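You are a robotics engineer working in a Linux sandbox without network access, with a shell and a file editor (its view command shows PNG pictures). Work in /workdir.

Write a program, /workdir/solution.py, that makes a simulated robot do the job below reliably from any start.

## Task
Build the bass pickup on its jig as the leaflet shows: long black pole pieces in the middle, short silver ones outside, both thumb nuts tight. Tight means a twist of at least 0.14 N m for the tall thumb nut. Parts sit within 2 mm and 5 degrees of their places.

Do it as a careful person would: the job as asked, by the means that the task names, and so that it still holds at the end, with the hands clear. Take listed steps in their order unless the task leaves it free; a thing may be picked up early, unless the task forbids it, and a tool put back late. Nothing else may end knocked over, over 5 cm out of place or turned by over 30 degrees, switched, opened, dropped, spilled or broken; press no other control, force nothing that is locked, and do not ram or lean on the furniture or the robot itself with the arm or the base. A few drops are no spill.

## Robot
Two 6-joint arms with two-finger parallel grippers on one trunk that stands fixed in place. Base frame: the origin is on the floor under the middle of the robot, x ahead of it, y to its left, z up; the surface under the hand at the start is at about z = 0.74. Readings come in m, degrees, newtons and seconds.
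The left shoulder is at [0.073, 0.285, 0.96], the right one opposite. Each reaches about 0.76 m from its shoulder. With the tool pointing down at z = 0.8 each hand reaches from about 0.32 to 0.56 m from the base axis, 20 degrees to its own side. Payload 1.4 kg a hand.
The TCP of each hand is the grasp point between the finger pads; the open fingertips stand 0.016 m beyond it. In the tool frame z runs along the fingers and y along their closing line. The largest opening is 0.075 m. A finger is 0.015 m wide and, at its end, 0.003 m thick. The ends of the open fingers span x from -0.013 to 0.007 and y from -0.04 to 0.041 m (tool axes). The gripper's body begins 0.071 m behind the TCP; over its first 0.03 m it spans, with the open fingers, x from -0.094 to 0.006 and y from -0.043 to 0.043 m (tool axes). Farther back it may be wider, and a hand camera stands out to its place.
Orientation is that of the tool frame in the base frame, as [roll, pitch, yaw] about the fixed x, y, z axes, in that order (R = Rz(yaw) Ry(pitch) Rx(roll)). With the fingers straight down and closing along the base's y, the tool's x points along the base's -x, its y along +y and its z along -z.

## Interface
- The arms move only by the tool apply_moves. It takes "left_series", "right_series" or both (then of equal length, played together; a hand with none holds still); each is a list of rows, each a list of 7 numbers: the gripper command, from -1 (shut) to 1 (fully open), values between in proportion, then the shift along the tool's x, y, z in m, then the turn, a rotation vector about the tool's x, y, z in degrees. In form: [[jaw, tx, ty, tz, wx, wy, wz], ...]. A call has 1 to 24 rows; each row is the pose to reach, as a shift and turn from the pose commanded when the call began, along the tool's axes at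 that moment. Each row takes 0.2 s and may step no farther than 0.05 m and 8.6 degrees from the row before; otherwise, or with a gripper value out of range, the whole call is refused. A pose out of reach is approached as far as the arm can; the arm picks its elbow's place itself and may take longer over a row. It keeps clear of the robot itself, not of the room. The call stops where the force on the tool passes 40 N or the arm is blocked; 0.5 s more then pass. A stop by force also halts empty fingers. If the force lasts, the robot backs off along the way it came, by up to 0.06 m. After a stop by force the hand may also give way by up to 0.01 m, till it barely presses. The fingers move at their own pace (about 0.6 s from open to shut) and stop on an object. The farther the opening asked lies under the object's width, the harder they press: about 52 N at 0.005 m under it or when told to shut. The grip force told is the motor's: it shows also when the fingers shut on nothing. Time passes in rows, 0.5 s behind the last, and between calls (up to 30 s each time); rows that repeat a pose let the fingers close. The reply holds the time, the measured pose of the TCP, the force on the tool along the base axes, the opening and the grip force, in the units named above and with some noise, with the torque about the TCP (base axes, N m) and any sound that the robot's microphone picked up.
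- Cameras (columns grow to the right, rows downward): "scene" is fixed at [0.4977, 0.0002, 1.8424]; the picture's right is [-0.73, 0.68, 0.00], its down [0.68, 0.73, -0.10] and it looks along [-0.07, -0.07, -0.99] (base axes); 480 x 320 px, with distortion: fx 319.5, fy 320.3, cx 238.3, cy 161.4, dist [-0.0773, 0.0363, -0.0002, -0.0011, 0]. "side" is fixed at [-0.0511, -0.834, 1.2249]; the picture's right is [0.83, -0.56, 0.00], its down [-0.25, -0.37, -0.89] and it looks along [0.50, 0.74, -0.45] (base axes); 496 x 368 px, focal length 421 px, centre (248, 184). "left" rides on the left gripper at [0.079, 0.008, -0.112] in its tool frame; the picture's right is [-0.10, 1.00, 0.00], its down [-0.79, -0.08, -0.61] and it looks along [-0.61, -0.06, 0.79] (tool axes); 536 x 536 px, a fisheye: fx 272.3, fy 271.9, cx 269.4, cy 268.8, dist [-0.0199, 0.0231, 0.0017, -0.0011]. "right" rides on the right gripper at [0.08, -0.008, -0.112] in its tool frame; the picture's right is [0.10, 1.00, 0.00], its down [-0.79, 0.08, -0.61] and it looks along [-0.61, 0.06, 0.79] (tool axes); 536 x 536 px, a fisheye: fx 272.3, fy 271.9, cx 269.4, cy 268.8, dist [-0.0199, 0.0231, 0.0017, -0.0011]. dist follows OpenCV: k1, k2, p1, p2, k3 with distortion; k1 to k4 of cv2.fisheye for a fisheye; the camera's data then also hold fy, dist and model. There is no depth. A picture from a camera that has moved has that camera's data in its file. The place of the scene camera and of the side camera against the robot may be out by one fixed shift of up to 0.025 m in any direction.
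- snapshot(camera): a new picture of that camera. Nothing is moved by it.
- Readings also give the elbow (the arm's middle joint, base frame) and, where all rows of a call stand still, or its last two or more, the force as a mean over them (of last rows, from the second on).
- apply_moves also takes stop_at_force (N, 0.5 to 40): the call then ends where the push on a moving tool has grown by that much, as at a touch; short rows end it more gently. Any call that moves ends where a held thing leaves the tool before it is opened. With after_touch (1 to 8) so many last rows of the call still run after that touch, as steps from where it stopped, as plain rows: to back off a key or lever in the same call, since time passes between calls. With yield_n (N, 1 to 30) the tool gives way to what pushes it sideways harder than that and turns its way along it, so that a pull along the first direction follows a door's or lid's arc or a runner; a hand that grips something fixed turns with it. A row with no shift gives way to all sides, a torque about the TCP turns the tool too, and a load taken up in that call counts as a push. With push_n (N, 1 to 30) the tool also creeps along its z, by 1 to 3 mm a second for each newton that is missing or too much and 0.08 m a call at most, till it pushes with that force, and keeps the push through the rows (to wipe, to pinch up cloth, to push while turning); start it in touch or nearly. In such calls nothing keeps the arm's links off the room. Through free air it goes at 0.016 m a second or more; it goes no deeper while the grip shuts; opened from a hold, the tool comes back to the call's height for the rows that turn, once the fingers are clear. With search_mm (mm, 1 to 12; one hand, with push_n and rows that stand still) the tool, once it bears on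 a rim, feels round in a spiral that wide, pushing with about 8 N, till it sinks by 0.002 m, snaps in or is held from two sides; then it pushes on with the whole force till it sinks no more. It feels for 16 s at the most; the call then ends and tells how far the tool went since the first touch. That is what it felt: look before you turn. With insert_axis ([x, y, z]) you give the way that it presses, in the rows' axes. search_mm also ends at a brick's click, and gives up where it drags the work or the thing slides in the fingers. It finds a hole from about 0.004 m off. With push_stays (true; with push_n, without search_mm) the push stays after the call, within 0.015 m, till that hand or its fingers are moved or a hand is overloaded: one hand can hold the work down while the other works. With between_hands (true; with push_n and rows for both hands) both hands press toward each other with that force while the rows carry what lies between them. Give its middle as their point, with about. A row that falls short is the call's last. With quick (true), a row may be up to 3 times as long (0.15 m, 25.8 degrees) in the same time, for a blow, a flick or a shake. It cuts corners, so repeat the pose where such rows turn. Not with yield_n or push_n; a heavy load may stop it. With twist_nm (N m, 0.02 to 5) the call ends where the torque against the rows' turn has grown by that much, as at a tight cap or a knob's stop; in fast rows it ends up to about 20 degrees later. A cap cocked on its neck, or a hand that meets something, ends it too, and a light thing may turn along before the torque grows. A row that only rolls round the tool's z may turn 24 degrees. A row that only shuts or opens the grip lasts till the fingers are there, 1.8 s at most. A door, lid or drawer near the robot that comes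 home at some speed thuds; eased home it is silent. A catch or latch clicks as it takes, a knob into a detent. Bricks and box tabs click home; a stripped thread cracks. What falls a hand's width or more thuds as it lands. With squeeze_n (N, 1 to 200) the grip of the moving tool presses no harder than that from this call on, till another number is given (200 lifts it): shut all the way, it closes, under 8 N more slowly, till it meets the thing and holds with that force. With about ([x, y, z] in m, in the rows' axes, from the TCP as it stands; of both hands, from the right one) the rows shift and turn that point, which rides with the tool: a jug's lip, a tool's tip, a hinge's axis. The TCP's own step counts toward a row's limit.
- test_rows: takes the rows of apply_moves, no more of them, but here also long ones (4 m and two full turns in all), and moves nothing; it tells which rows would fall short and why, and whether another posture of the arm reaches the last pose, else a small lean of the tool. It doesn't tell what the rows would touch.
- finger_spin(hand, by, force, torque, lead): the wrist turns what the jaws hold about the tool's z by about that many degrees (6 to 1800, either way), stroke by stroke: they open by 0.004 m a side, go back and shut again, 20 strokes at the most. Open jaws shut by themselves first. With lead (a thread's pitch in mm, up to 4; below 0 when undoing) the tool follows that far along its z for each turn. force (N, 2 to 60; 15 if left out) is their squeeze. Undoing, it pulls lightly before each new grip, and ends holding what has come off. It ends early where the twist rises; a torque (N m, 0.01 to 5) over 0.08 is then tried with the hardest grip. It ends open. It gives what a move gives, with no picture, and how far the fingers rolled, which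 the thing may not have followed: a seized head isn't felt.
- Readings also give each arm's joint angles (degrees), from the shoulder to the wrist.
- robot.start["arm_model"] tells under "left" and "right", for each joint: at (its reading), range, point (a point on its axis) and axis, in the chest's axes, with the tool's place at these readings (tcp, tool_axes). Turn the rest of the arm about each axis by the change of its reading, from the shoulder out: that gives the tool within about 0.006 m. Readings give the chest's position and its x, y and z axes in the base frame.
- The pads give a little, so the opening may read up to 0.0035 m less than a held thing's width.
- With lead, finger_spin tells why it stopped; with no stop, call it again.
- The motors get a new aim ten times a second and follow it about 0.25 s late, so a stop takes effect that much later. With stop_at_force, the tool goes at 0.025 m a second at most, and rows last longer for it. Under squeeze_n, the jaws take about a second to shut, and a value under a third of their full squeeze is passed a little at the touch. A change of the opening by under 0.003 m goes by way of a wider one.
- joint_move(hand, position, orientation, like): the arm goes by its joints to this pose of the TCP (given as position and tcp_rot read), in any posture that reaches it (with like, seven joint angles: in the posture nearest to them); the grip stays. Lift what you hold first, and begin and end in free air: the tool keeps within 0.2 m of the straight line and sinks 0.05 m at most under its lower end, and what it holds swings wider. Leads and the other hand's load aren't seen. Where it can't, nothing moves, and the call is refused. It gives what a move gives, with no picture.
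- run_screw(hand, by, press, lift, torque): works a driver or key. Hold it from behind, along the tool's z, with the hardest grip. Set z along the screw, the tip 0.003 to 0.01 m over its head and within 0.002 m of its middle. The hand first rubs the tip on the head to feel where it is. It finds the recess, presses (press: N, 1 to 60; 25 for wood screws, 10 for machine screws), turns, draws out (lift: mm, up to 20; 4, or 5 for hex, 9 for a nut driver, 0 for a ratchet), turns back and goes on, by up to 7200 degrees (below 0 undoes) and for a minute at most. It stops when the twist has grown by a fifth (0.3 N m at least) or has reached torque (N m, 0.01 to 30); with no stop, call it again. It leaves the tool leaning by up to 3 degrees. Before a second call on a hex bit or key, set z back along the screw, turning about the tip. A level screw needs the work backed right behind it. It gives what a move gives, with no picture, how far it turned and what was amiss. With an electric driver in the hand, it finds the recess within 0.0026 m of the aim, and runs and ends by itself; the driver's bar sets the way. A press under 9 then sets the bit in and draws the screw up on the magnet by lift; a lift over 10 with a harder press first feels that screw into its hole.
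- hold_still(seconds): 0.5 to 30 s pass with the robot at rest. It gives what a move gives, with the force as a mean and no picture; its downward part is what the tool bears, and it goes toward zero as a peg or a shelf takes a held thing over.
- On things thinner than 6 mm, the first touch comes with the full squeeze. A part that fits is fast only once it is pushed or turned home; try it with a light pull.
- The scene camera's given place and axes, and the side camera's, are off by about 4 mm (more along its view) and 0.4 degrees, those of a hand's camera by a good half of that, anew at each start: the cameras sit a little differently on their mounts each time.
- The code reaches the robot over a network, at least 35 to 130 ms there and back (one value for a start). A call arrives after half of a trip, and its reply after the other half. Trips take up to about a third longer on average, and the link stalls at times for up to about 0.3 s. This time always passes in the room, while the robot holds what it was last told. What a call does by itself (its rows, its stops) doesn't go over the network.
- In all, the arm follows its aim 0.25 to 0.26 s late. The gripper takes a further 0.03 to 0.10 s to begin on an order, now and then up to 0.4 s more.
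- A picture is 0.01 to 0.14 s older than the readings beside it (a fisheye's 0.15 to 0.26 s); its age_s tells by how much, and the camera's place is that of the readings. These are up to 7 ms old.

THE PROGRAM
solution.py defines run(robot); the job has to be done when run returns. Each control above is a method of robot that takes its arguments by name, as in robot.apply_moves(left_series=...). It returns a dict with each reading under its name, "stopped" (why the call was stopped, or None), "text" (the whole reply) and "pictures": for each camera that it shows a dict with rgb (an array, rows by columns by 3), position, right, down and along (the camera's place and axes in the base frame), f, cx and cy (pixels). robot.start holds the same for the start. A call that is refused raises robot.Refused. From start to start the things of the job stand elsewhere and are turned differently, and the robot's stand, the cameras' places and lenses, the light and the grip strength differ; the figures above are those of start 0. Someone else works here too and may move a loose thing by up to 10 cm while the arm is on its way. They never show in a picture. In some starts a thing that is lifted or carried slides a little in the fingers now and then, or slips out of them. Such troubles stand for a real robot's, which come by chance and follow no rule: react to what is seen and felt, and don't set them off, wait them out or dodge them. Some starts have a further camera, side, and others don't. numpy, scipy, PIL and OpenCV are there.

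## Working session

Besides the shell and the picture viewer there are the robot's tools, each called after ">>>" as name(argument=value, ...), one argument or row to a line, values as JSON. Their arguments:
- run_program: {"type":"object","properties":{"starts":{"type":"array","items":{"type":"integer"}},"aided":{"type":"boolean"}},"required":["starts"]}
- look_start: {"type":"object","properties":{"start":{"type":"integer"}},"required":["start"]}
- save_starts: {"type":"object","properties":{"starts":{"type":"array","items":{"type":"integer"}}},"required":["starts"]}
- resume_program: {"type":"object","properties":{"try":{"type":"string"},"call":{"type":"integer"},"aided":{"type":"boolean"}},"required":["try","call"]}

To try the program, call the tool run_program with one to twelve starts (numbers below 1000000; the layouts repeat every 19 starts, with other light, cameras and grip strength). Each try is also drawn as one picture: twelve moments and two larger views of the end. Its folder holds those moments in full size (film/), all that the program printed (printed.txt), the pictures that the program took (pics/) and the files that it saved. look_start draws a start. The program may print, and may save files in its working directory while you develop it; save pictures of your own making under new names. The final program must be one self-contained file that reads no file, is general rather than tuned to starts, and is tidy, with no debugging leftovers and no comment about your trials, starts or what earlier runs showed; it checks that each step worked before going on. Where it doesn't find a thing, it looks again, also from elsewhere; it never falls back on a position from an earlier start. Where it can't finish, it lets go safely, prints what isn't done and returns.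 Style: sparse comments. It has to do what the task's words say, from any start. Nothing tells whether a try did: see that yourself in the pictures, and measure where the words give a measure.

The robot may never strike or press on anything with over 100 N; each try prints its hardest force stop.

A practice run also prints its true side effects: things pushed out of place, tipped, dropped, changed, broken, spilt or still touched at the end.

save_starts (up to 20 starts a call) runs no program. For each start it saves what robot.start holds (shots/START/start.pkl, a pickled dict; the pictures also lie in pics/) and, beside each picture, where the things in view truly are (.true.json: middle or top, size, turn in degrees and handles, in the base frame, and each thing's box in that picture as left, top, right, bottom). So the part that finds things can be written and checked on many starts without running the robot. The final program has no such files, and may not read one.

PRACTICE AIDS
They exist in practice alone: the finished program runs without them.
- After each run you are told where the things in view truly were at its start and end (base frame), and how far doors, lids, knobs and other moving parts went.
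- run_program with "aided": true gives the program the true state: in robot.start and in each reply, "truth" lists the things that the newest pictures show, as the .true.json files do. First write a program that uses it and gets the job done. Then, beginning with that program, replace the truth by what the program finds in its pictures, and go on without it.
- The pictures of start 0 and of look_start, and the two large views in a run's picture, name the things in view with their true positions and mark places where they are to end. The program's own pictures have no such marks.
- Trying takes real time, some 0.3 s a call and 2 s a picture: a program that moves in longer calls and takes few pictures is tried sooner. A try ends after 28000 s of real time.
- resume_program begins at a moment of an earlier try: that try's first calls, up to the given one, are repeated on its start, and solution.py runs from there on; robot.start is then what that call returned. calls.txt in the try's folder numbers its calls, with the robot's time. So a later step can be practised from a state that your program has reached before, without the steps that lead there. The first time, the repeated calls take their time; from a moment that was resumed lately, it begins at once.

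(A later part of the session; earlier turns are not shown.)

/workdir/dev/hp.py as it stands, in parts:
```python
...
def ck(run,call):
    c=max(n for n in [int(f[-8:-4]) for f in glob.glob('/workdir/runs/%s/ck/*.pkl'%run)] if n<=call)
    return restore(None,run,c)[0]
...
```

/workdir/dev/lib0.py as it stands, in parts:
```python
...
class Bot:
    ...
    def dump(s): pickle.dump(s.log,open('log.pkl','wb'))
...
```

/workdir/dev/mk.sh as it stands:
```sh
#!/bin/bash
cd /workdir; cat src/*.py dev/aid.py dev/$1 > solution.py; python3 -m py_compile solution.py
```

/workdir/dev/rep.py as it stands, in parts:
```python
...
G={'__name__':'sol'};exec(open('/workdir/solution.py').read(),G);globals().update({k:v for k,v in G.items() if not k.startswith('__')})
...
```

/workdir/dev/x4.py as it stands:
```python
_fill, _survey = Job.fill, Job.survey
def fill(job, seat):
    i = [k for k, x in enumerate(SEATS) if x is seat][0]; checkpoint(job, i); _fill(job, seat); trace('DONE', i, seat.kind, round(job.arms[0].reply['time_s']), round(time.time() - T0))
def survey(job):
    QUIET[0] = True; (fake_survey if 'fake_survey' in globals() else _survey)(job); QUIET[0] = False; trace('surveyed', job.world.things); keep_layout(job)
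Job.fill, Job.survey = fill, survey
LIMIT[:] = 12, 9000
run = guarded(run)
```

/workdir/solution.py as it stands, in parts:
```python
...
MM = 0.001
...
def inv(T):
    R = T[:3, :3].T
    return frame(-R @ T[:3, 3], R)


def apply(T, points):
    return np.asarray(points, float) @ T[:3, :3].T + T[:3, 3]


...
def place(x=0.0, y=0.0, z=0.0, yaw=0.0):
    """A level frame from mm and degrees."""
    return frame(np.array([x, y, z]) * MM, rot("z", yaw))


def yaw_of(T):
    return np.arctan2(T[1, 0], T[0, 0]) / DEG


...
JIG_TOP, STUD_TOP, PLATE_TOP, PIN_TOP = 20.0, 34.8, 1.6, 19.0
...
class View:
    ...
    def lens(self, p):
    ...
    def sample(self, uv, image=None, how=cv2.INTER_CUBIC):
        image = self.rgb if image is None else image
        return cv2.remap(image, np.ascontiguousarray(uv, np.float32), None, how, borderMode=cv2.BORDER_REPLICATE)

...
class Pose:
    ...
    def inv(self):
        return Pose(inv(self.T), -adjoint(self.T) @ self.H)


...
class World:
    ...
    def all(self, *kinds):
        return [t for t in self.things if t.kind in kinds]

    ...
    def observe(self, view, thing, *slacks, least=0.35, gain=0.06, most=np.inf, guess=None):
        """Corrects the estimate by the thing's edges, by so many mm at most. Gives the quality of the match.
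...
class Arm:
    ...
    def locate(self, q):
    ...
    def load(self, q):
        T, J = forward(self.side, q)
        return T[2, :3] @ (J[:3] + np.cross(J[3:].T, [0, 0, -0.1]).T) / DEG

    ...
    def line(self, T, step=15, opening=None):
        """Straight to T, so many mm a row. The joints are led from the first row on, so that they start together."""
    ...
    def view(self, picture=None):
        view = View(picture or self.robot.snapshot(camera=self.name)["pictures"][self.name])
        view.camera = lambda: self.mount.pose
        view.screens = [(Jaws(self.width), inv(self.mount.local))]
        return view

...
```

View /workdir/v/bz.png

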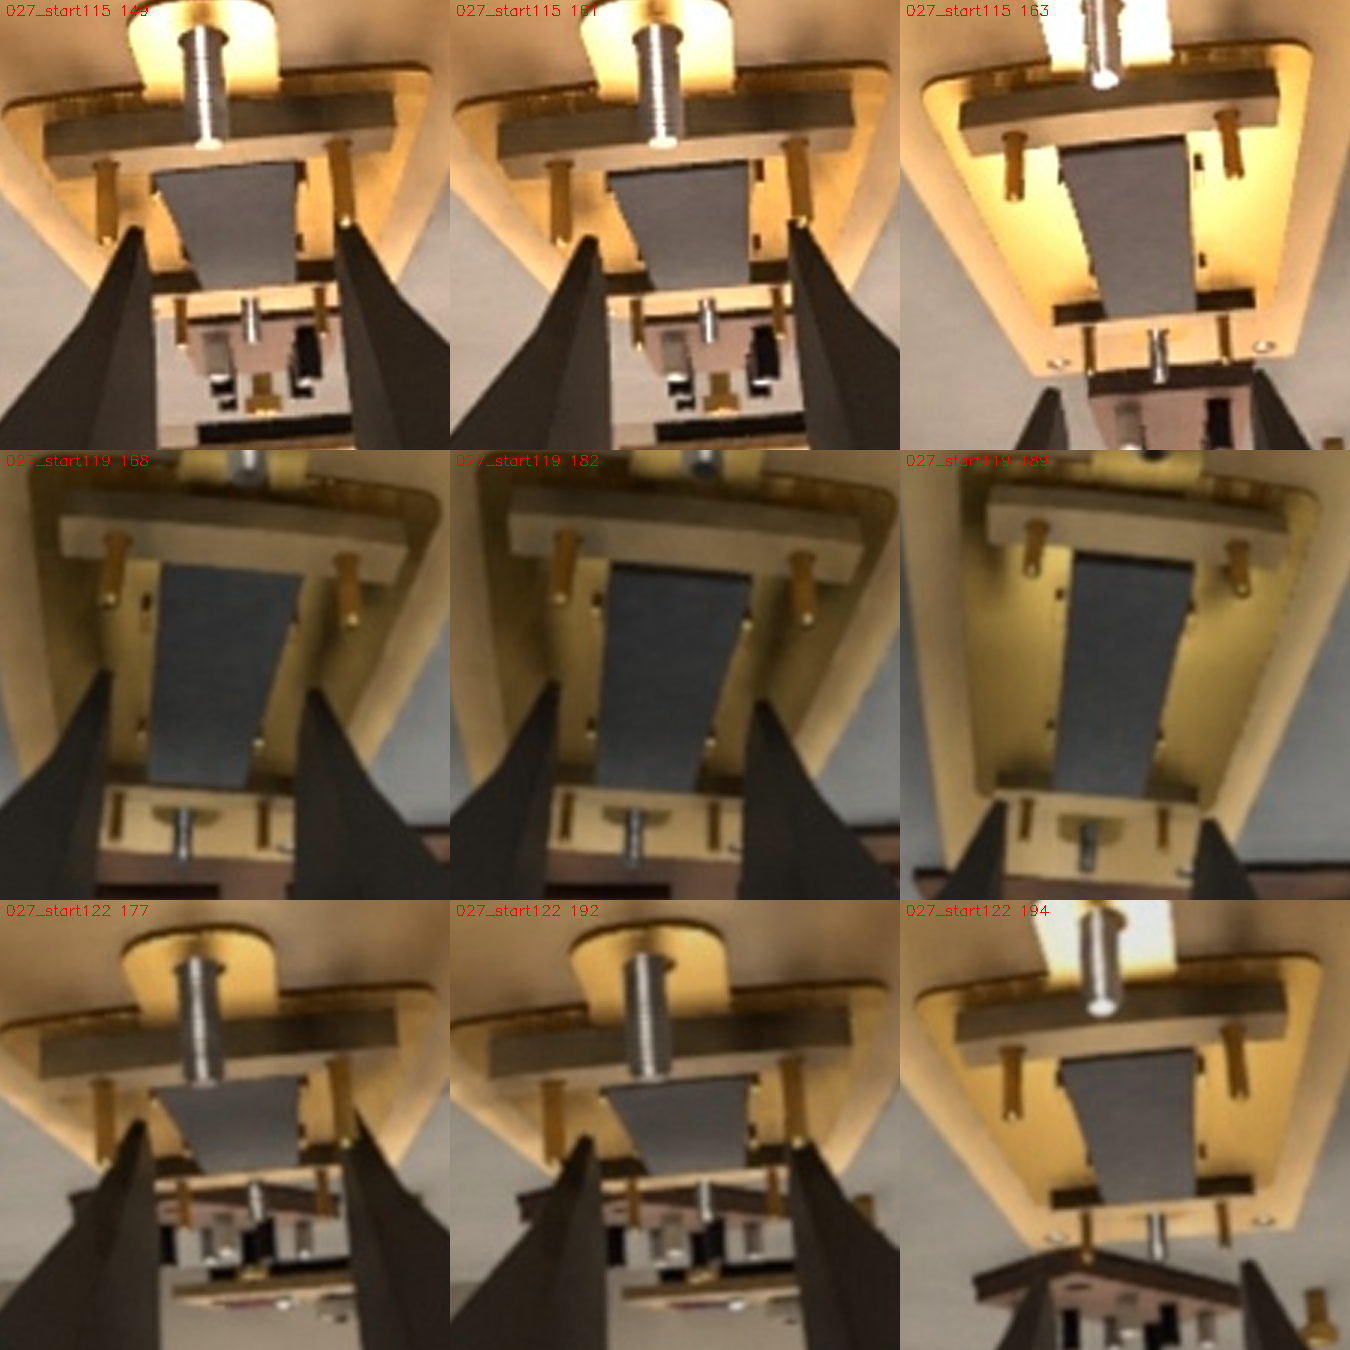

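```bash
cd /workdir; sed -n 1,60p src/c_view.py; ls shots | tr '\n' ' '; sed -n 60,193p src/d_world.py; grep -n "def along_sight" -A8 src/*.py; cat dev/rv.py | head -30
```

```text
# ---------------------------------------------------------------- pictures

class View:
    """A picture with its lens; T is the camera's pose in the room."""

    def __init__(self, picture):
        self.rgb = np.asarray(picture["rgb"], np.float32)
        self.focal = np.array([picture["f"], picture.get("fy", picture["f"])])
        self.centre = np.array([picture["cx"], picture["cy"]])
        self.dist = np.r_[picture.get("dist", []), np.zeros(5)]
        self.fisheye = picture.get("model") == "fisheye"
        u, _, vt = np.linalg.svd(np.array([picture["right"], picture["down"], picture["along"]], float).T)
        self.T = frame(picture["position"], u @ vt)
        self.slopes = {}

    def lens(self, p):
        x, y, z, k = p[..., 0], p[..., 1], p[..., 2], self.dist
        if self.fisheye:
            r = np.hypot(x, y) + 1e-12
            a = np.arctan2(r, z)
            s = a * a
            scale = a * (1 + s * (k[0] + s * (k[1] + s * (k[2] + s * k[3])))) / r
            return np.stack([x * scale, y * scale], -1) * self.focal + self.centre
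        z = np.maximum(z, 1e-3)
        x, y = x / z, y / z
        s = x * x + y * y
        scale = 1 + s * (k[0] + s * (k[1] + s * k[4]))
        u = x * scale + 2 * k[2] * x * y + k[3] * (s + 2 * x * x)
        v = y * scale + 2 * k[3] * x * y + k[2] * (s + 2 * y * y)
        return np.stack([u, v], -1) * self.focal + self.centre

    def rays(self, uv):
        x = (uv - self.centre) / self.focal
        a = np.linalg.norm(x, axis=-1, keepdims=True)
        return np.concatenate([unit(x) * np.sin(a), np.cos(a)], -1)

    def within(self, uv, border=4):
        rows, cols = self.rgb.shape[:2]
        ok = (uv >= border).all(-1) & (uv[..., 0] < cols - 1 - border) & (uv[..., 1] < rows - 1 - border)
        if self.fisheye:
            ok &= np.linalg.norm(uv - self.centre, axis=-1) < 1.1 * self.focal[0] - border
        return ok

    def sample(self, uv, image=None, how=cv2.INTER_CUBIC):
        image = self.rgb if image is None else image
        return cv2.remap(image, np.ascontiguousarray(uv, np.float32), None, how, borderMode=cv2.BORDER_REPLICATE)

    def slope(self, blur):
        """The colour gradient's tensor, scaled so that all clear edges count alike."""
        if blur not in self.slopes:
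            image = cv2.GaussianBlur(np.sqrt(self.rgb + 8), (0, 0), blur)
            gx, gy = (cv2.Sobel(image, -1, *d, ksize=1) for d in ((1, 0), (0, 1)))
            xx, xy, yy = (cv2.transform(a * b, np.ones((1, 3))) for a, b in ((gx, gx), (gx, gy), (gy, gy)))
            self.slopes[blur] = np.dstack([xx, xy, yy]) / (xx + yy + (0.9 / blur) ** 2)[..., None]
        return self.slopes[blur]


class Outline:
    """The edge points of a shape that a picture can show, in the shape's own frame."""

0 1 10 11 12 13 14 15 16 17 18 2 3 4 5 6 7 8 9         gain = np.linalg.solve(before, pose.H @ self.P).T
        change = gain @ untwist(inv(pose.T) @ T)
        self.P -= gain @ (before - after) @ gain.T
        self.P = (self.P + self.P.T) / 2
        for owner in self.owners:
            owner.correct(change[owner.at])

    def assume(self, pose, T, cov):
        before = self.cov(pose) + PICTURE_ERROR * 0.01
        gain = before @ np.linalg.inv(before + cov)
        self.learn(pose, before, pose.T @ twist(gain @ untwist(inv(pose.T) @ T)), before - gain @ before)

    def keep(self, view):
        """Makes a picture usable after its arm has moved on."""
        camera = self.cameras[0]
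        self.cameras.rotate()
        camera.put(view.camera(), 0.0)
        view.camera = lambda: camera.pose
        return view

    def add(self, kind, pose, cov, parent=None):
        thing = self.free.pop()
        thing.kind, thing.shape, thing.seat, thing.fresh, thing.missed = kind, SHAPES[kind], None, False, 0
        thing.put(pose, cov, parent)
        self.things.append(thing)
        return thing

    def forget(self, thing):
        for child in [t for t in self.things if t.parent is thing]:
            self.forget(child)
        thing.put(known(np.eye(4)), 0.0)
        self.things.remove(thing)
        self.free.append(thing)

    @contextlib.contextmanager
    def supposing(self):
        """What is learnt within is unlearnt afterwards."""
        P, states = self.P.copy(), [dict(vars(owner)) for owner in self.owners]
        things, free = list(self.things), list(self.free)
        yield
        self.P, self.things, self.free = P, things, free
        for owner, state in zip(self.owners, states):
            vars(owner).update(state)

    def all(self, *kinds):
        return [t for t in self.things if t.kind in kinds]

    def screens(self, camera, thing, T):
        """What may hide the thing at T in the camera."""
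        back, centre = inv(camera.T), apply(T, thing.shape.middle)
        found = []
        for other in self.things:
            U = back @ other.T
            c = apply(U, other.shape.middle)
            span = other.shape.radius / norm(c) + thing.shape.radius / norm(centre)
            if other is not thing and norm(unit(c) - unit(centre)) < 1.3 * span:
                found.append((other.shape, U))
        return found

    def match(self, view, thing, slack, most, guess=None):
        seen = view.camera().inv() @ thing.pose
        before = self.cov(seen) + picture_error(thing, seen.T) + slack
        screens = view.screens + self.screens(view.camera(), thing, seen.T)
        found = fit(view, thing.shape, seen.T, before, screens, guess=guess)
        return seen, before, found if norm((found.pose - seen.T)[:3, 3]) < most * MM else found._replace(quality=0.0)

    def observe(self, view, thing, *slacks, least=0.35, gain=0.06, most=np.inf, guess=None):
        """Corrects the estimate by the thing's edges, by so many mm at most. Gives the quality of the match.

        The slacks say how the thing may have moved."""
        seen, before, best = self.match(view, thing, 0.0, most, guess)
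        taken = None
        for slack in slacks:
            if best.quality < 0.72:
                wider = self.match(view, thing, slack, most)
                shown = min(1.0, (len(wider[2].outline.p) + 1) / (len(best.outline.p) + 1))
                if wider[2].quality * shown > max(best.quality + gain, least):
                    (seen, before, best), taken = wider, slack
        if best.quality < least:
            return best.quality
        if taken is not None:
            thing.loosen(taken)
        if (np.abs(untwist(inv(seen.T) @ best.pose)) > np.array([3, 3, 3, 1.5, 1.5, 1.5]) * UNITS).any():
            self.learn(seen, before, best.pose, before)
            seen = view.camera().inv() @ thing.pose
            before = self.cov(seen) + picture_error(thing, seen.T)
            pose, after, _ = best.outline.refine(best.pose, seen.T, before, (0.7, 0.5, 0.4))
            best = best._replace(pose=pose, cov=after)
        self.learn(seen, before, best.pose, best.cov)
        return best.quality


class Frame:
    """An estimated frame: in the room, in a hand or on another thing."""

    def __init__(self, world, T, cov):
        self.world, self.local, self.parent = world, T, None
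        self.at = world.allot(self, cov)

    def correct(self, change):
        self.local = self.local @ twist(change)

    @property
    def pose(self):
        own = known(self.local)
        own.H[:, self.at] = np.eye(6)
        return self.parent.pose @ own if self.parent else own

    @property
    def T(self):
        return self.parent.T @ self.local if self.parent else self.local

    def loosen(self, cov):
        self.world.P[self.at, self.at] += cov

    def put(self, pose, cov, parent=None):
        """From now on it is at this pose, give or take cov, and moves with its parent."""
        P = self.world.P
        pose = parent.pose.inv() @ pose if parent else pose
        across = pose.H @ P
        own = across @ pose.H.T + cov
        P[self.at], P[:, self.at] = across, across.T
        P[self.at, self.at] = own
        self.local, self.parent = pose.T, parent


class Thing(Frame):
    def __init__(self, world):
        super().__init__(world, np.eye(4), np.zeros((6, 6)))
        self.kind = self.shape = self.seat = self.fresh = self.missed = None

    @property
    def centre(self):
        return apply(self.T, self.shape.middle)
src/d_world.py:28:def along_sight(thing, seen, most):
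src/d_world.py-29-    """The blur of a picture's edges makes a small thing seem nearer or farther than it is."""
src/d_world.py-30-    sight = thing.shape.middle - inv(seen)[:3, 3]
src/d_world.py-31-    error = unit(sight) * min(most * MM, sight @ sight / (800 * thing.shape.high[0]))
src/d_world.py-32-    return np.outer(*[np.r_[error, 0, 0, 0]] * 2)
src/d_world.py-33-
src/d_world.py-34-
src/d_world.py-35-def picture_error(thing, seen):
src/d_world.py-36-    return PICTURE_ERROR + along_sight(thing, seen, 9) * (thing.shape.high[0] < 0.03)
# rebuild views of a run offline
from hp import *
def views(run,calls,at=None):
    job=ck(run,at or calls[0]);pm=picmap(run);V=[]
    for c in calls:
        pic=loadpic(pm[c]);arm=[a for a in job.arms if a.name in pm[c].split('/')[-1]][0]
        p0=loadpic('/workdir/runs/%s/pics/000_%s.png'%(run,arm.name)) if os.path.exists('/workdir/runs/%s/pics/000_%s.png'%(run,arm.name)) else None
        R=np.array([[.1*arm.side,1,0],[-.79,.08*arm.side,-.61],[-.61,.06*arm.side,.79]]).T
        st=pickle.load(open('/workdir/shots/%d/start.pkl'%(int(run.split('start')[1])%19),'rb'));M=inv(read_pose(st,arm.name))@View(st['pictures'][arm.name]).T
        T=View(pic).T@inv(M);q=inverse(arm.side,T)
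        arm.take({arm.name+'_gripper_width':.075,arm.name+'_joint angles':np.insert(q,2,0),arm.name+'_position':T[:3,3],arm.name+'_tcp_rot':Rotation.from_matrix(T[:3,:3]).as_euler('xyz',degrees=True)})
        V.append(job.world.keep(job.with_jig(arm.view(pic))))
    return job,V
def verbose():
    r0=Finder.rate
    def rate(s,kind,pose,cov):
        r=r0(s,kind,pose,cov)
        if r[0]>.2: print('   rate',kind,(pose.T[:3,3]*1e3-[0,0,740]).round(),round(tilt_of(pose.T)),round(r[0],2))
        return r
    Finder.rate=rate
G['trace']=lambda *a:print(*a) if 'found' in a[0] else None
if __name__=='__main__':
    run=sys.argv[1];job,V=views(run,list(map(int,sys.argv[2].split(','))));verbose()
    print([t for t in job.world.things if not t.seat]);p=np.array(list(map(float,sys.argv[3].split(','))))*MM
    for t in list(job.world.things):
        if len(sys.argv)>4 and t.kind==sys.argv[4] and not t.seat: job.world.forget(t)
    t0=time.time();Finder(job.world,V).search(around(p,.135),True);print(time.time()-t0)
```

>>> save_starts(
  starts=[115,117,119,121,122,123,124,127,128,129,130,132],
)

```text
shots/115: start.pkl, pics/000_scene.true.json, pics/000_right.true.json, pics/000_left.true.json, pics/000_side.true.json
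shots/117: start.pkl, pics/000_scene.true.json, pics/000_right.true.json, pics/000_left.true.json, pics/000_side.true.json
shots/119: start.pkl, pics/000_scene.true.json, pics/000_right.true.json, pics/000_left.true.json, pics/000_side.true.json
shots/121: start.pkl, pics/000_scene.true.json, pics/000_right.true.json, pics/000_left.true.json, pics/000_side.true.json
shots/122: start.pkl, pics/000_scene.true.json, pics/000_right.true.json, pics/000_left.true.json, pics/000_side.true.json
shots/123: start.pkl, pics/000_scene.true.json, pics/000_right.true.json, pics/000_left.true.json, pics/000_side.true.json
shots/124: start.pkl, pics/000_scene.true.json, pics/000_right.true.json, pics/000_left.true.json, pics/000_side.true.json
shots/127: start.pkl, pics/000_scene.true.json, pics/000_right.true.json, pics/000_left.true.json, pics/000_side.true.json
shots/128: start.pkl, pics/000_scene.true.json, pics/000_right.true.json, pics/000_left.true.json, pics/000_side.true.json
shots/129: start.pkl, pics/000_scene.true.json, pics/000_right.true.json, pics/000_left.true.json, pics/000_side.true.json
shots/130: start.pkl, pics/000_scene.true.json, pics/000_right.true.json, pics/000_left.true.json, pics/000_side.true.json
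shots/132: start.pkl, pics/000_scene.true.json, pics/000_right.true.json, pics/000_left.true.json, pics/000_side.true.json
```

```bash
cd /workdir; cat dev/hp.py; ls shots/115
```

```text
# data set of held poles from a run
from rep import *
import re
from base import loadpic,grid,save
def ck(run,call):
    c=max(n for n in [int(f[-8:-4]) for f in glob.glob('/workdir/runs/%s/ck/*.pkl'%run)] if n<=call)
    return restore(None,run,c)[0]
def picks(run,kinds=('long pole','short pole')):
    L=open('/workdir/runs/%s/dbg.txt'%run).read().split('\n');out=[]
    for i,l in enumerate(L):
        m=re.match(r' *(\d+) way ([a-z ]+)\(.*?,([\d.]+)\) <(\w+) w\S+ p(\S+) ',l)
        if not m or m[2] not in kinds or float(m[3])>10: continue
        d=dict(run=run,kind=m[2],arm=m[4],pitch=int(m[5]),pics=[],call=int(m[1]),tap=None,notes=[]);on=False
        for l in L[i+1:]:
            if ' way ' in l or 'MISHAP' in l: break
            if ' tap ' in l: d['tap']='True' in l;break
            if ' grasp ' in l: d['miss']=np.array(l.split('[')[1].split(']')[0].split(),float)
            if ' width ' in l: d['width']=float(l.split()[-1]);on=True
            k=re.search(r'see (\d+) ',l)
            if k and on and 'pole' in l: d['pics'].append(int(k[1]));d['notes'].append(l.split()[-1])
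        if d['pics']: out.append(d)
    return out
def setup(d):
    job=ck(d['run'],d['call']);arm=[a for a in job.arms if a.name==d['arm']][0];arm.width=d['width']*MM
    hold=[h for h in holds(d['kind']) if abs(np.arcsin(-h.G[2,0])/DEG-d['pitch'])<1][0]
    x=d['miss']*UNITS;R=hold.G[:3,:3];A=np.array([[1,0,0],[0,1,0],[0,0,1.]])
    G=frame(hold.G[:3,3]-x[:3]*[1,0,1],turn(-x[3:]*[0,1,0])@R)
    return arm,hold,inv(G)
import functools
@functools.cache
def picmap(run):
    calls=[int(l.split()[0]) for l in open('/workdir/runs/%s/calls.txt'%run) if 'snapshot' in l and l.split()[0].isdigit()]
    files=sorted([f for f in glob.glob('/workdir/runs/%s/pics/*.png'%run) if '/000_' not in f],key=lambda f:int(f.split('/')[-1].split('_')[0]))
    return dict(zip(calls,files))
def picture(d,arm,c): return arm.view(loadpic(picmap(d['run'])[c]))
RUNS=['023_start%d'%s for s in (1,3,4,5,7,9,10,11,12,14,16)]
def crop(v,ms,text,k=7,box=None):
    uv=v.lens(apply(ms[0].pose,ms[0].outline.p));c=(uv.min(0)+uv.max(0))/2;x0,y0=int(c[0])-22,int(c[1])-32
    im=cv2.resize((255*(v.rgb[y0:y0+64,x0:x0+44]/255)**.6).astype(np.uint8),None,fx=k,fy=k,interpolation=cv2.INTER_CUBIC)
    for m,col in zip(ms,((0,255,0),(0,200,255))):
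        for (u,vv),w in zip(v.lens(apply(m.pose,m.outline.p)),getattr(m.outline,'weight',np.zeros(999))):
            cv2.circle(im,(int(((u-x0+.5)*k-.5)*16),int(((vv-y0+.5)*k-.5)*16)),14,col if w>.3 else (255,0,0),-1,cv2.LINE_AA,4)
    cv2.putText(im,text,(4,14),0,.45,(255,255,0),1,cv2.LINE_AA);return im
pics
start.pkl
```

```bash
cd /workdir/dev; cat rep.py | head -20; cat > gp.py <<'E'
from hp import *
G['trace']=lambda *a:None
XS=np.arange(-39,-28.9,0.25)
out=[]
for s in (115,117,119,121,122,123,124,127,128,129,130,132):
    run='027_start%d'%s;L=open('/workdir/runs/%s/dbg.txt'%run).read().split('\n')
    cs=[(int(l.split()[0]),float(l.split()[-1])) for l in L if ' centre ' in l]
    done=[int(l.split()[0]) for l in L if 'DONE 3 ' in l][0]
    i=[k for k,l in enumerate(L) if ' centre ' in l][0]
    low=[l for l in L[:i] if 'lowered' in l][-1];name=[l for l in L[:i] if ' see ' in l][-1].split()[3]
    M=[l.split() for l in open('/workdir/runs/%s/moves.txt'%run)]
    st=pickle.load(open('/workdir/shots/%d/start.pkl'%s,'rb'))
    for c,off in [cs[0],cs[-1],(done,9)]:
        job=ck(run,done);arm=[a for a in job.arms if a.name[0]==name][0]
        if c<done:
            q=np.array([m for m in M if float(m[0])>c][0][3:9],float);arm.locate(q)
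            job.world.P[arm.at.start+np.arange(6),arm.at.start+np.arange(6)]+=0.1**2
        pic=dict(st['pictures'][arm.name]);pic['rgb']=cv2.imdecode(pickle.load(open('/workdir/runs/%s/ov/%04d.pkl'%(run,c),'rb'))[1],1)
        v=arm.view(pic);bar=job.world.all('bar')[0];plate=job.world.all('plate')[0]
        for t in [job.jig,plate]+job.world.all('spacer'): job.world.observe(v,t)
        goal=place(z=PLATE_TOP,yaw=180*round(yaw_of(bar.local)/180))
        P=np.array([[(x,y,6) for x in XS] for y in (-8,-7,-6,-5,-4,4,5,6,7,8)])*MM
        T=inv(v.camera().T)@plate.T@goal
        prof=np.median(v.sample(v.lens(apply(T,P))),0)
        out.append((s,c,off,low,prof,inv(T)[:3,3]))
pickle.dump(out,open('/tmp/gp.pkl','wb'))
E
./mk.sh x4.py; time python3 gp.py; cp ../final_029.py ../solution.py
cat > gp2.py <<'E'
import pickle,numpy as np,cv2
out=pickle.load(open('/tmp/gp.pkl','rb'));XS=np.arange(-39,-28.9,0.25);ims=[]
for s,c,off,low,prof,eye in out:
    ends=np.array([prof[:5].mean(0),prof[-8:].mean(0)]);sh=prof@np.linalg.pinv(ends);g=(1-sh.sum(1))[5:-8].sum()*.25
    im=np.full((170,220,3),255,np.uint8);m=prof.max()
    for k,col in enumerate(((0,0,255),(0,160,0),(255,0,0))): cv2.polylines(im,[np.c_[(XS+39)*20+10,165-prof[:,k]/m*130].astype(np.int32)],False,col,1,cv2.LINE_AA)
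    for x in(-35.5,-34.5): cv2.line(im,(int((x+39)*20+10),30),(int((x+39)*20+10),165),(150,150,150))
    x=low.split('[')[1].split(']')[0].split()
    cv2.putText(im,'%d:%d dark %.2f eye %d,%d'%(s,c,g,eye[0]*1e3,eye[2]*1e3),(3,12),0,.4,(0,0,0));cv2.putText(im,'low x%s z%s p%s'%(x[0],x[2],x[4]),(3,26),0,.4,(0,0,0));ims.append(im)
cv2.imwrite('/workdir/v/gp.png',np.vstack([np.hstack(ims[i:i+6]) for i in range(0,36,6)]))
E
python3 gp2.py
```

```text
# replays recorded replies: from rep import *; robot=Replay(dir)
import pickle,os,sys,glob,time,json,numpy as np
G={'__name__':'sol'};exec(open('/workdir/solution.py').read(),G);globals().update({k:v for k,v in G.items() if not k.startswith('__')})
def records(run):
    d=glob.glob('/workdir/runs/'+run)[0]
    return pickle.load(open(d+'/start.pkl','rb')),[pickle.load(open(f,'rb')) for f in sorted(glob.glob(d+'/rec/*.pkl'))]
class Stub:
    def __init__(s,start): s.start=start
def replay_views(run):
    """yields (job, arm, view) for each hand picture"""
    start,rec=records(run);job=Job(Stub(start))
    for arm in job.arms: arm.find_mount(arm.view(start['pictures'][arm.name]))
    for name,r in rec:
        if name!='snapshot':
            for arm in job.arms:
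                q=np.array(r[arm.name+'_joint angles'])[[0,1,3,4,5,6]]
                if np.abs(q-arm.q).max()>0.3: arm.take(r)
        else:
            for arm in job.arms:
                if arm.name in r['pictures']: yield job,arm,arm.view(r['pictures'][arm.name])
real	0m5.275s
user	0m7.349s
sys	0m0.505s
```

View /workdir/v/gp.png

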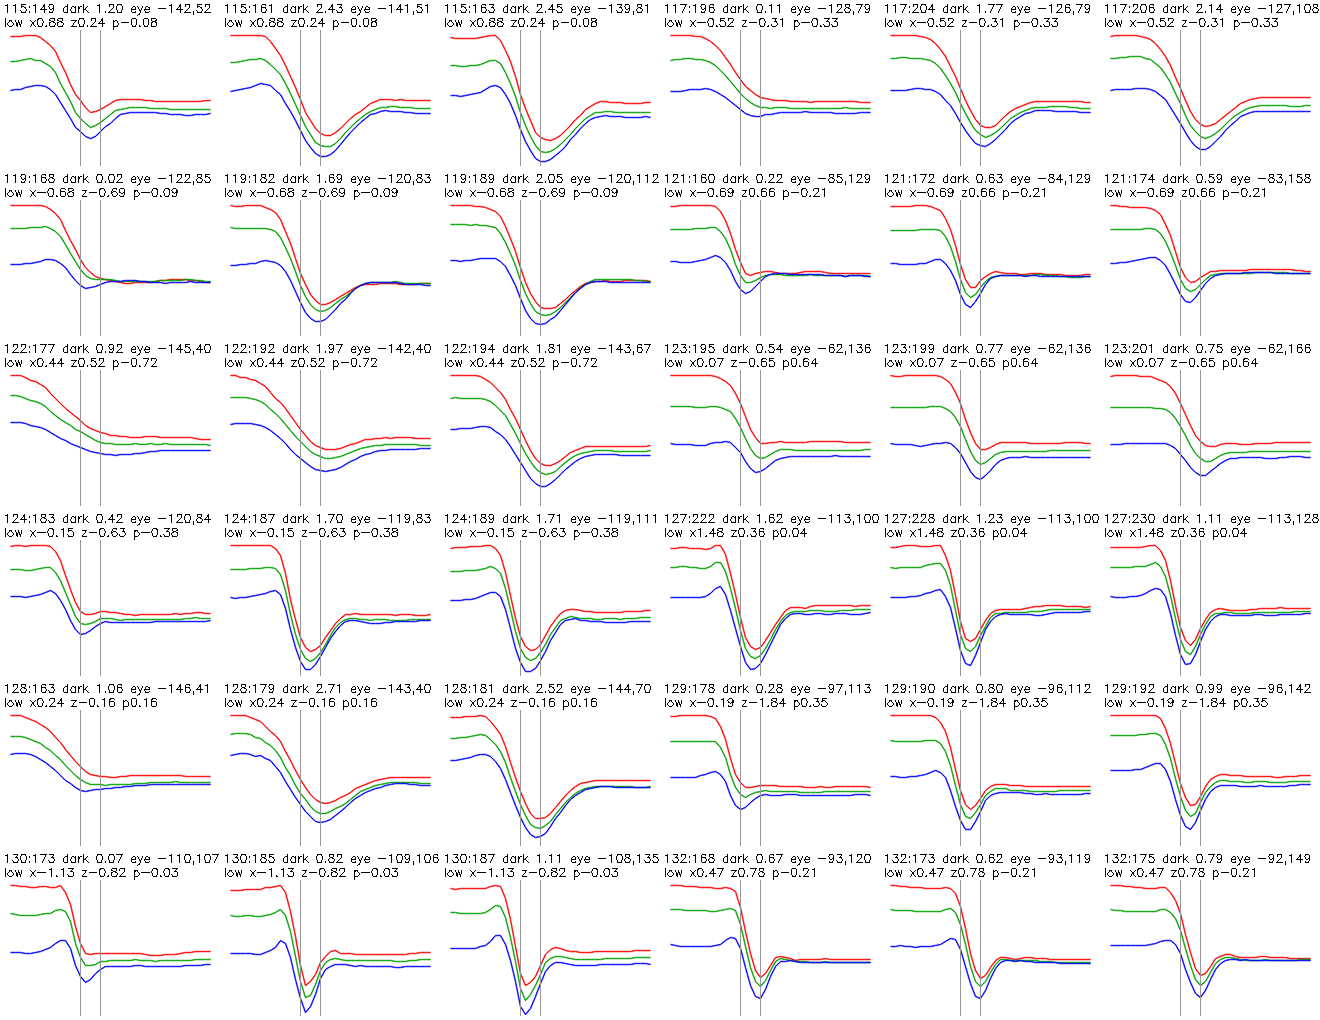

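```bash
cd /workdir; grep -h " way bar" runs/02[347]_start*/dbg.txt | grep False | sed 's/.*> <//' | awk '{print $3, $6}' | sort | tr '\n' ';'; echo; grep -n "SEATING" src/*.py; sed -n 60,200p src/f_plan.py
```

```text
p-10 c1.3>;p-15 c1.2>;p-5 c0.9>;p-5 c0.9>;p10 c0.4>;p10 c0.4>;p10 c0.7>;p10 c0.8>;p10 c0.8>;p15 c0.6>;p15 c0.9>;p15 c1.2>;p20 c0.8>;p20 c1.0>;p20 c1.5>;p25 c0.7>;p25 c0.7>;p25 c0.7>;p25 c1.2>;p25 c1.2>;p25 c1.2>;p25 c1.3>;p25 c1.4>;p25 c1.4>;p30 c1.6>;p30 c1.6>;p35 c1.1>;p40 c1.4>;p40 c1.4>;p40 c3.3>;p40 c3.4>;p45 c1.7>;p45 c1.7>;p45 c3.0>;p5 c0.4>;p5 c0.4>;p5 c0.4>;
src/f_plan.py:29:SEATING = {"long pole": (15, 40), "short pole": (15, 40), "nut": (-15, 35)}
src/f_plan.py:42:    low, high = SEATING.get(kind, (-30, 55))
src/i_job.py:295:        low, high = SEATING.get(arm.held.kind, (-90, 90))
    return np.array(turns + [flipped(kind) @ T for T in turns if "pole" in kind or kind == "spacer"])


def off_table(tools):
    """The tool frames, lifted where the fingertips would touch the table, and by how much."""
    lift = np.maximum(0, TABLE + 0.7 * MM - tools[..., 2, 3] - (tools[..., 2, :3] @ FINGERTIPS.T).min(-1))
    tools = tools.copy()
    tools[..., 2, 3] += lift
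    return tools, lift


def resting(shape, T, floor=TABLE):
    """The frame, moved straight down till the shape touches the floor."""
    return shifted(T, UP * (floor - apply(T, shape.rims[:, :3])[:, 2].min()))


# A nut that stood on its head is let go like this, and falls on its side.
TOPPLING = resting(SHAPES["nut"], lying(5.75, 28.5, -18), 0)


def bearing(arm, point):
    d = point - shoulder(arm.side)
    return np.arctan2(d[1], d[0]) / DEG


def hand_points(opening):
    """Points on the hand in the tool frame, and the room that each needs."""
    points = []
    for z, back, thick in ((15.5, -1, 2.6), (12, -5.5, 3.2), (8, -11, 3.9), (3, -15.5, 4.8), (-4, -22, 6),
                           (-12, -29, 7.4), (-26, -42, 13.5), (-42, -57, 20), (-56, -70, 27)):
        for share, side in itertools.product(np.linspace(0, 1, 3 if z > 5 else 6), (1, -1)):
            for y in (0, thick + (2.6 - thick) * share * 0.7):
                points.append((6.5 + (back - 6.5) * share, side * (opening / 2 + y), z, max(0, 4 - z) * 0.08))
    points += [(x, y, z, 6) for x in np.linspace(-94, 6, 6) for y in np.linspace(-47, 47, 6) for z in (-60, -100)]
    points += [(x, y, -112, 6) for x in (25, 45) for y in (-12, 12)] + [(80, y, -112, 20) for y in (-8, 8)]
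    points = np.array(points) * MM
    return points[:, :3], points[:, 3]


OPEN_HAND = hand_points(75)[0]


def room_for(points, need, things):
    """The least clearance, in mm, of points in the room from things given as (shape, frame)."""
    room = 0.03
    for shape, T in things:
        local = apply(inv(T), points)
        near = np.linalg.norm(local - shape.middle, axis=1) < shape.radius + 0.04
        if near.any():
            room = min(room, (shape.clearance(local[near]) - need[near]).min())
    return room / MM


def effort(arm, tools):
    """How ill the tool frames suit the arm; infinite where it can't come down to them."""
    tools, lift = off_table(tools)
    high = tools.copy()
    high[..., 2, 3] += 0.03
    margin = np.minimum(arm.margin(tools), arm.margin(high))
    pitch, roll = pitch_of(tools), np.arcsin(np.clip(tools[..., 2, 1], -1, 1)) / DEG
    stretch = np.maximum(0, 88 - arm.ideal(tools)[..., 2])
    cost = (np.maximum(0, 12 - margin) / 8) ** 2 + (stretch / 32) ** 2 + ((pitch - 5) / 35) ** 2 + (roll / 25) ** 2
    cost = cost + arm.shunned(tools)
    return np.where((margin > 1) & (lift < 3 * MM) & (tools[..., 2, 2] < -0.35), cost, np.inf)


class Planner:
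    """Finds grips that take one part from place to place."""

    def __init__(self, world, arms, thing):
        self.arms, self.kind, self.shape = arms, thing.kind, thing.shape
        self.others = [(t.shape, t.T) for t in world.things if t is not thing]
        self.holds, self.likes = list(holds(thing.kind)), likenesses(thing.kind)
        self.outline = self.shape.rims[::max(1, len(self.shape.rims) // 40), :3]
        self.G = self.likes @ np.array([hold.G for hold in self.holds])[:, None]
        self.costs = np.array([hold.cost for hold in self.holds])

    def efforts(self, arm, T, seated):
        cost = effort(arm, T @ self.G)
        if seated:
            cost[self.costs >= ROUGH] = np.inf
            if self.kind == "nut":
                cost = np.max([np.roll(cost, k, 1) for k in range(7)], 0)
        return cost

    def room(self, tool, opening, T):
        """The room, in mm, that the hand has beside the part at T."""
        points, need = hand_points(opening)
        points = apply(tool, points)
        return min(room_for(points + UP * 1.5 * MM, need, self.others), room_for(points, need, [(self.shape, T)]) + 2,
                   (points[:, 2] - TABLE - need).min() / MM + 3.3)

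    def grip(self, arm, h, T, efforts, seated=False):
        """The best grip with this hold that has room, or None."""
        hold, best = self.holds[h], None
        for k in np.argsort(efforts):
            if efforts[k] >= (best.cost if best else np.inf):
                break
            tool = off_table(T @ self.G[h, k])[0]
            for gap in (7, 4.5, 2.5 if seated else 3):
                opening = min(hold.style.width + 2 * gap, 75)
                room = self.room(tool, opening, T)
                cost = efforts[k] + (max(0, 4 - room) / 2.5) ** 2 + (7 - gap) / (15 if seated else 5)
                if room > 0.8 and (not best or cost < best.cost):
                    best = Grip(cost, arm, hold, self.likes[k], opening * MM)
                if room >= 4:
                    break
        return best

    def grips(self, T, seated, count):
        """Some of the best grips at T."""
        found = []
        for arm in self.arms:
            efforts = self.efforts(arm, T, seated)
            order = [h for h in np.argsort(efforts.min(1) + self.costs) if efforts[h].min() < np.inf]
            found += itertools.islice(filter(None, (self.grip(arm, h, T, efforts[h], seated) for h in order)), count)
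        return found

    def direct(self, T, goal, seated=True):
        """The best way from T to the goal without letting go, or None."""
        options, best = [], None
        for arm in self.arms:
            here, there = self.efforts(arm, T, False), self.efforts(arm, goal, seated)
            bounds = here.min(1) + there.min(1) + self.costs
            options += [(bounds[h], arm, h, here[h], there[h]) for h in np.flatnonzero(bounds < np.inf)]
        for bound, arm, h, here, there in sorted(options, key=lambda option: option[0]):
            if best and bound >= best.cost:
                break
            take = self.grip(arm, h, T, here)
            put = take and self.grip(arm, h, goal, there, seated)
            if put and (not best or take.cost + put.cost + self.costs[h] < best.cost):
                best = Way(take.cost + put.cost + self.costs[h], take, put)
        return best

    def free_places(self, rest, step=0.025):
        """Frames on the table where the part has room, and a cost for having little."""
        period = 1 if self.kind in ROUND and tilt_of(rest) < 45 else 360 if self.kind == "nut" else 180
        places = np.array([frame((x, y, TABLE), rot("z", yaw)) for x in np.arange(0.26, 0.58, step)
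                           for y in np.arange(-0.45, 0.48, step) for yaw in range(0, period, 30)])
        footprint = apply(rest, self.outline) * [1, 1, 0] + UP * 3 * MM
        points = np.einsum("vij,nj->vni", places[:, :3, :3], footprint) + places[:, None, :3, 3]
```

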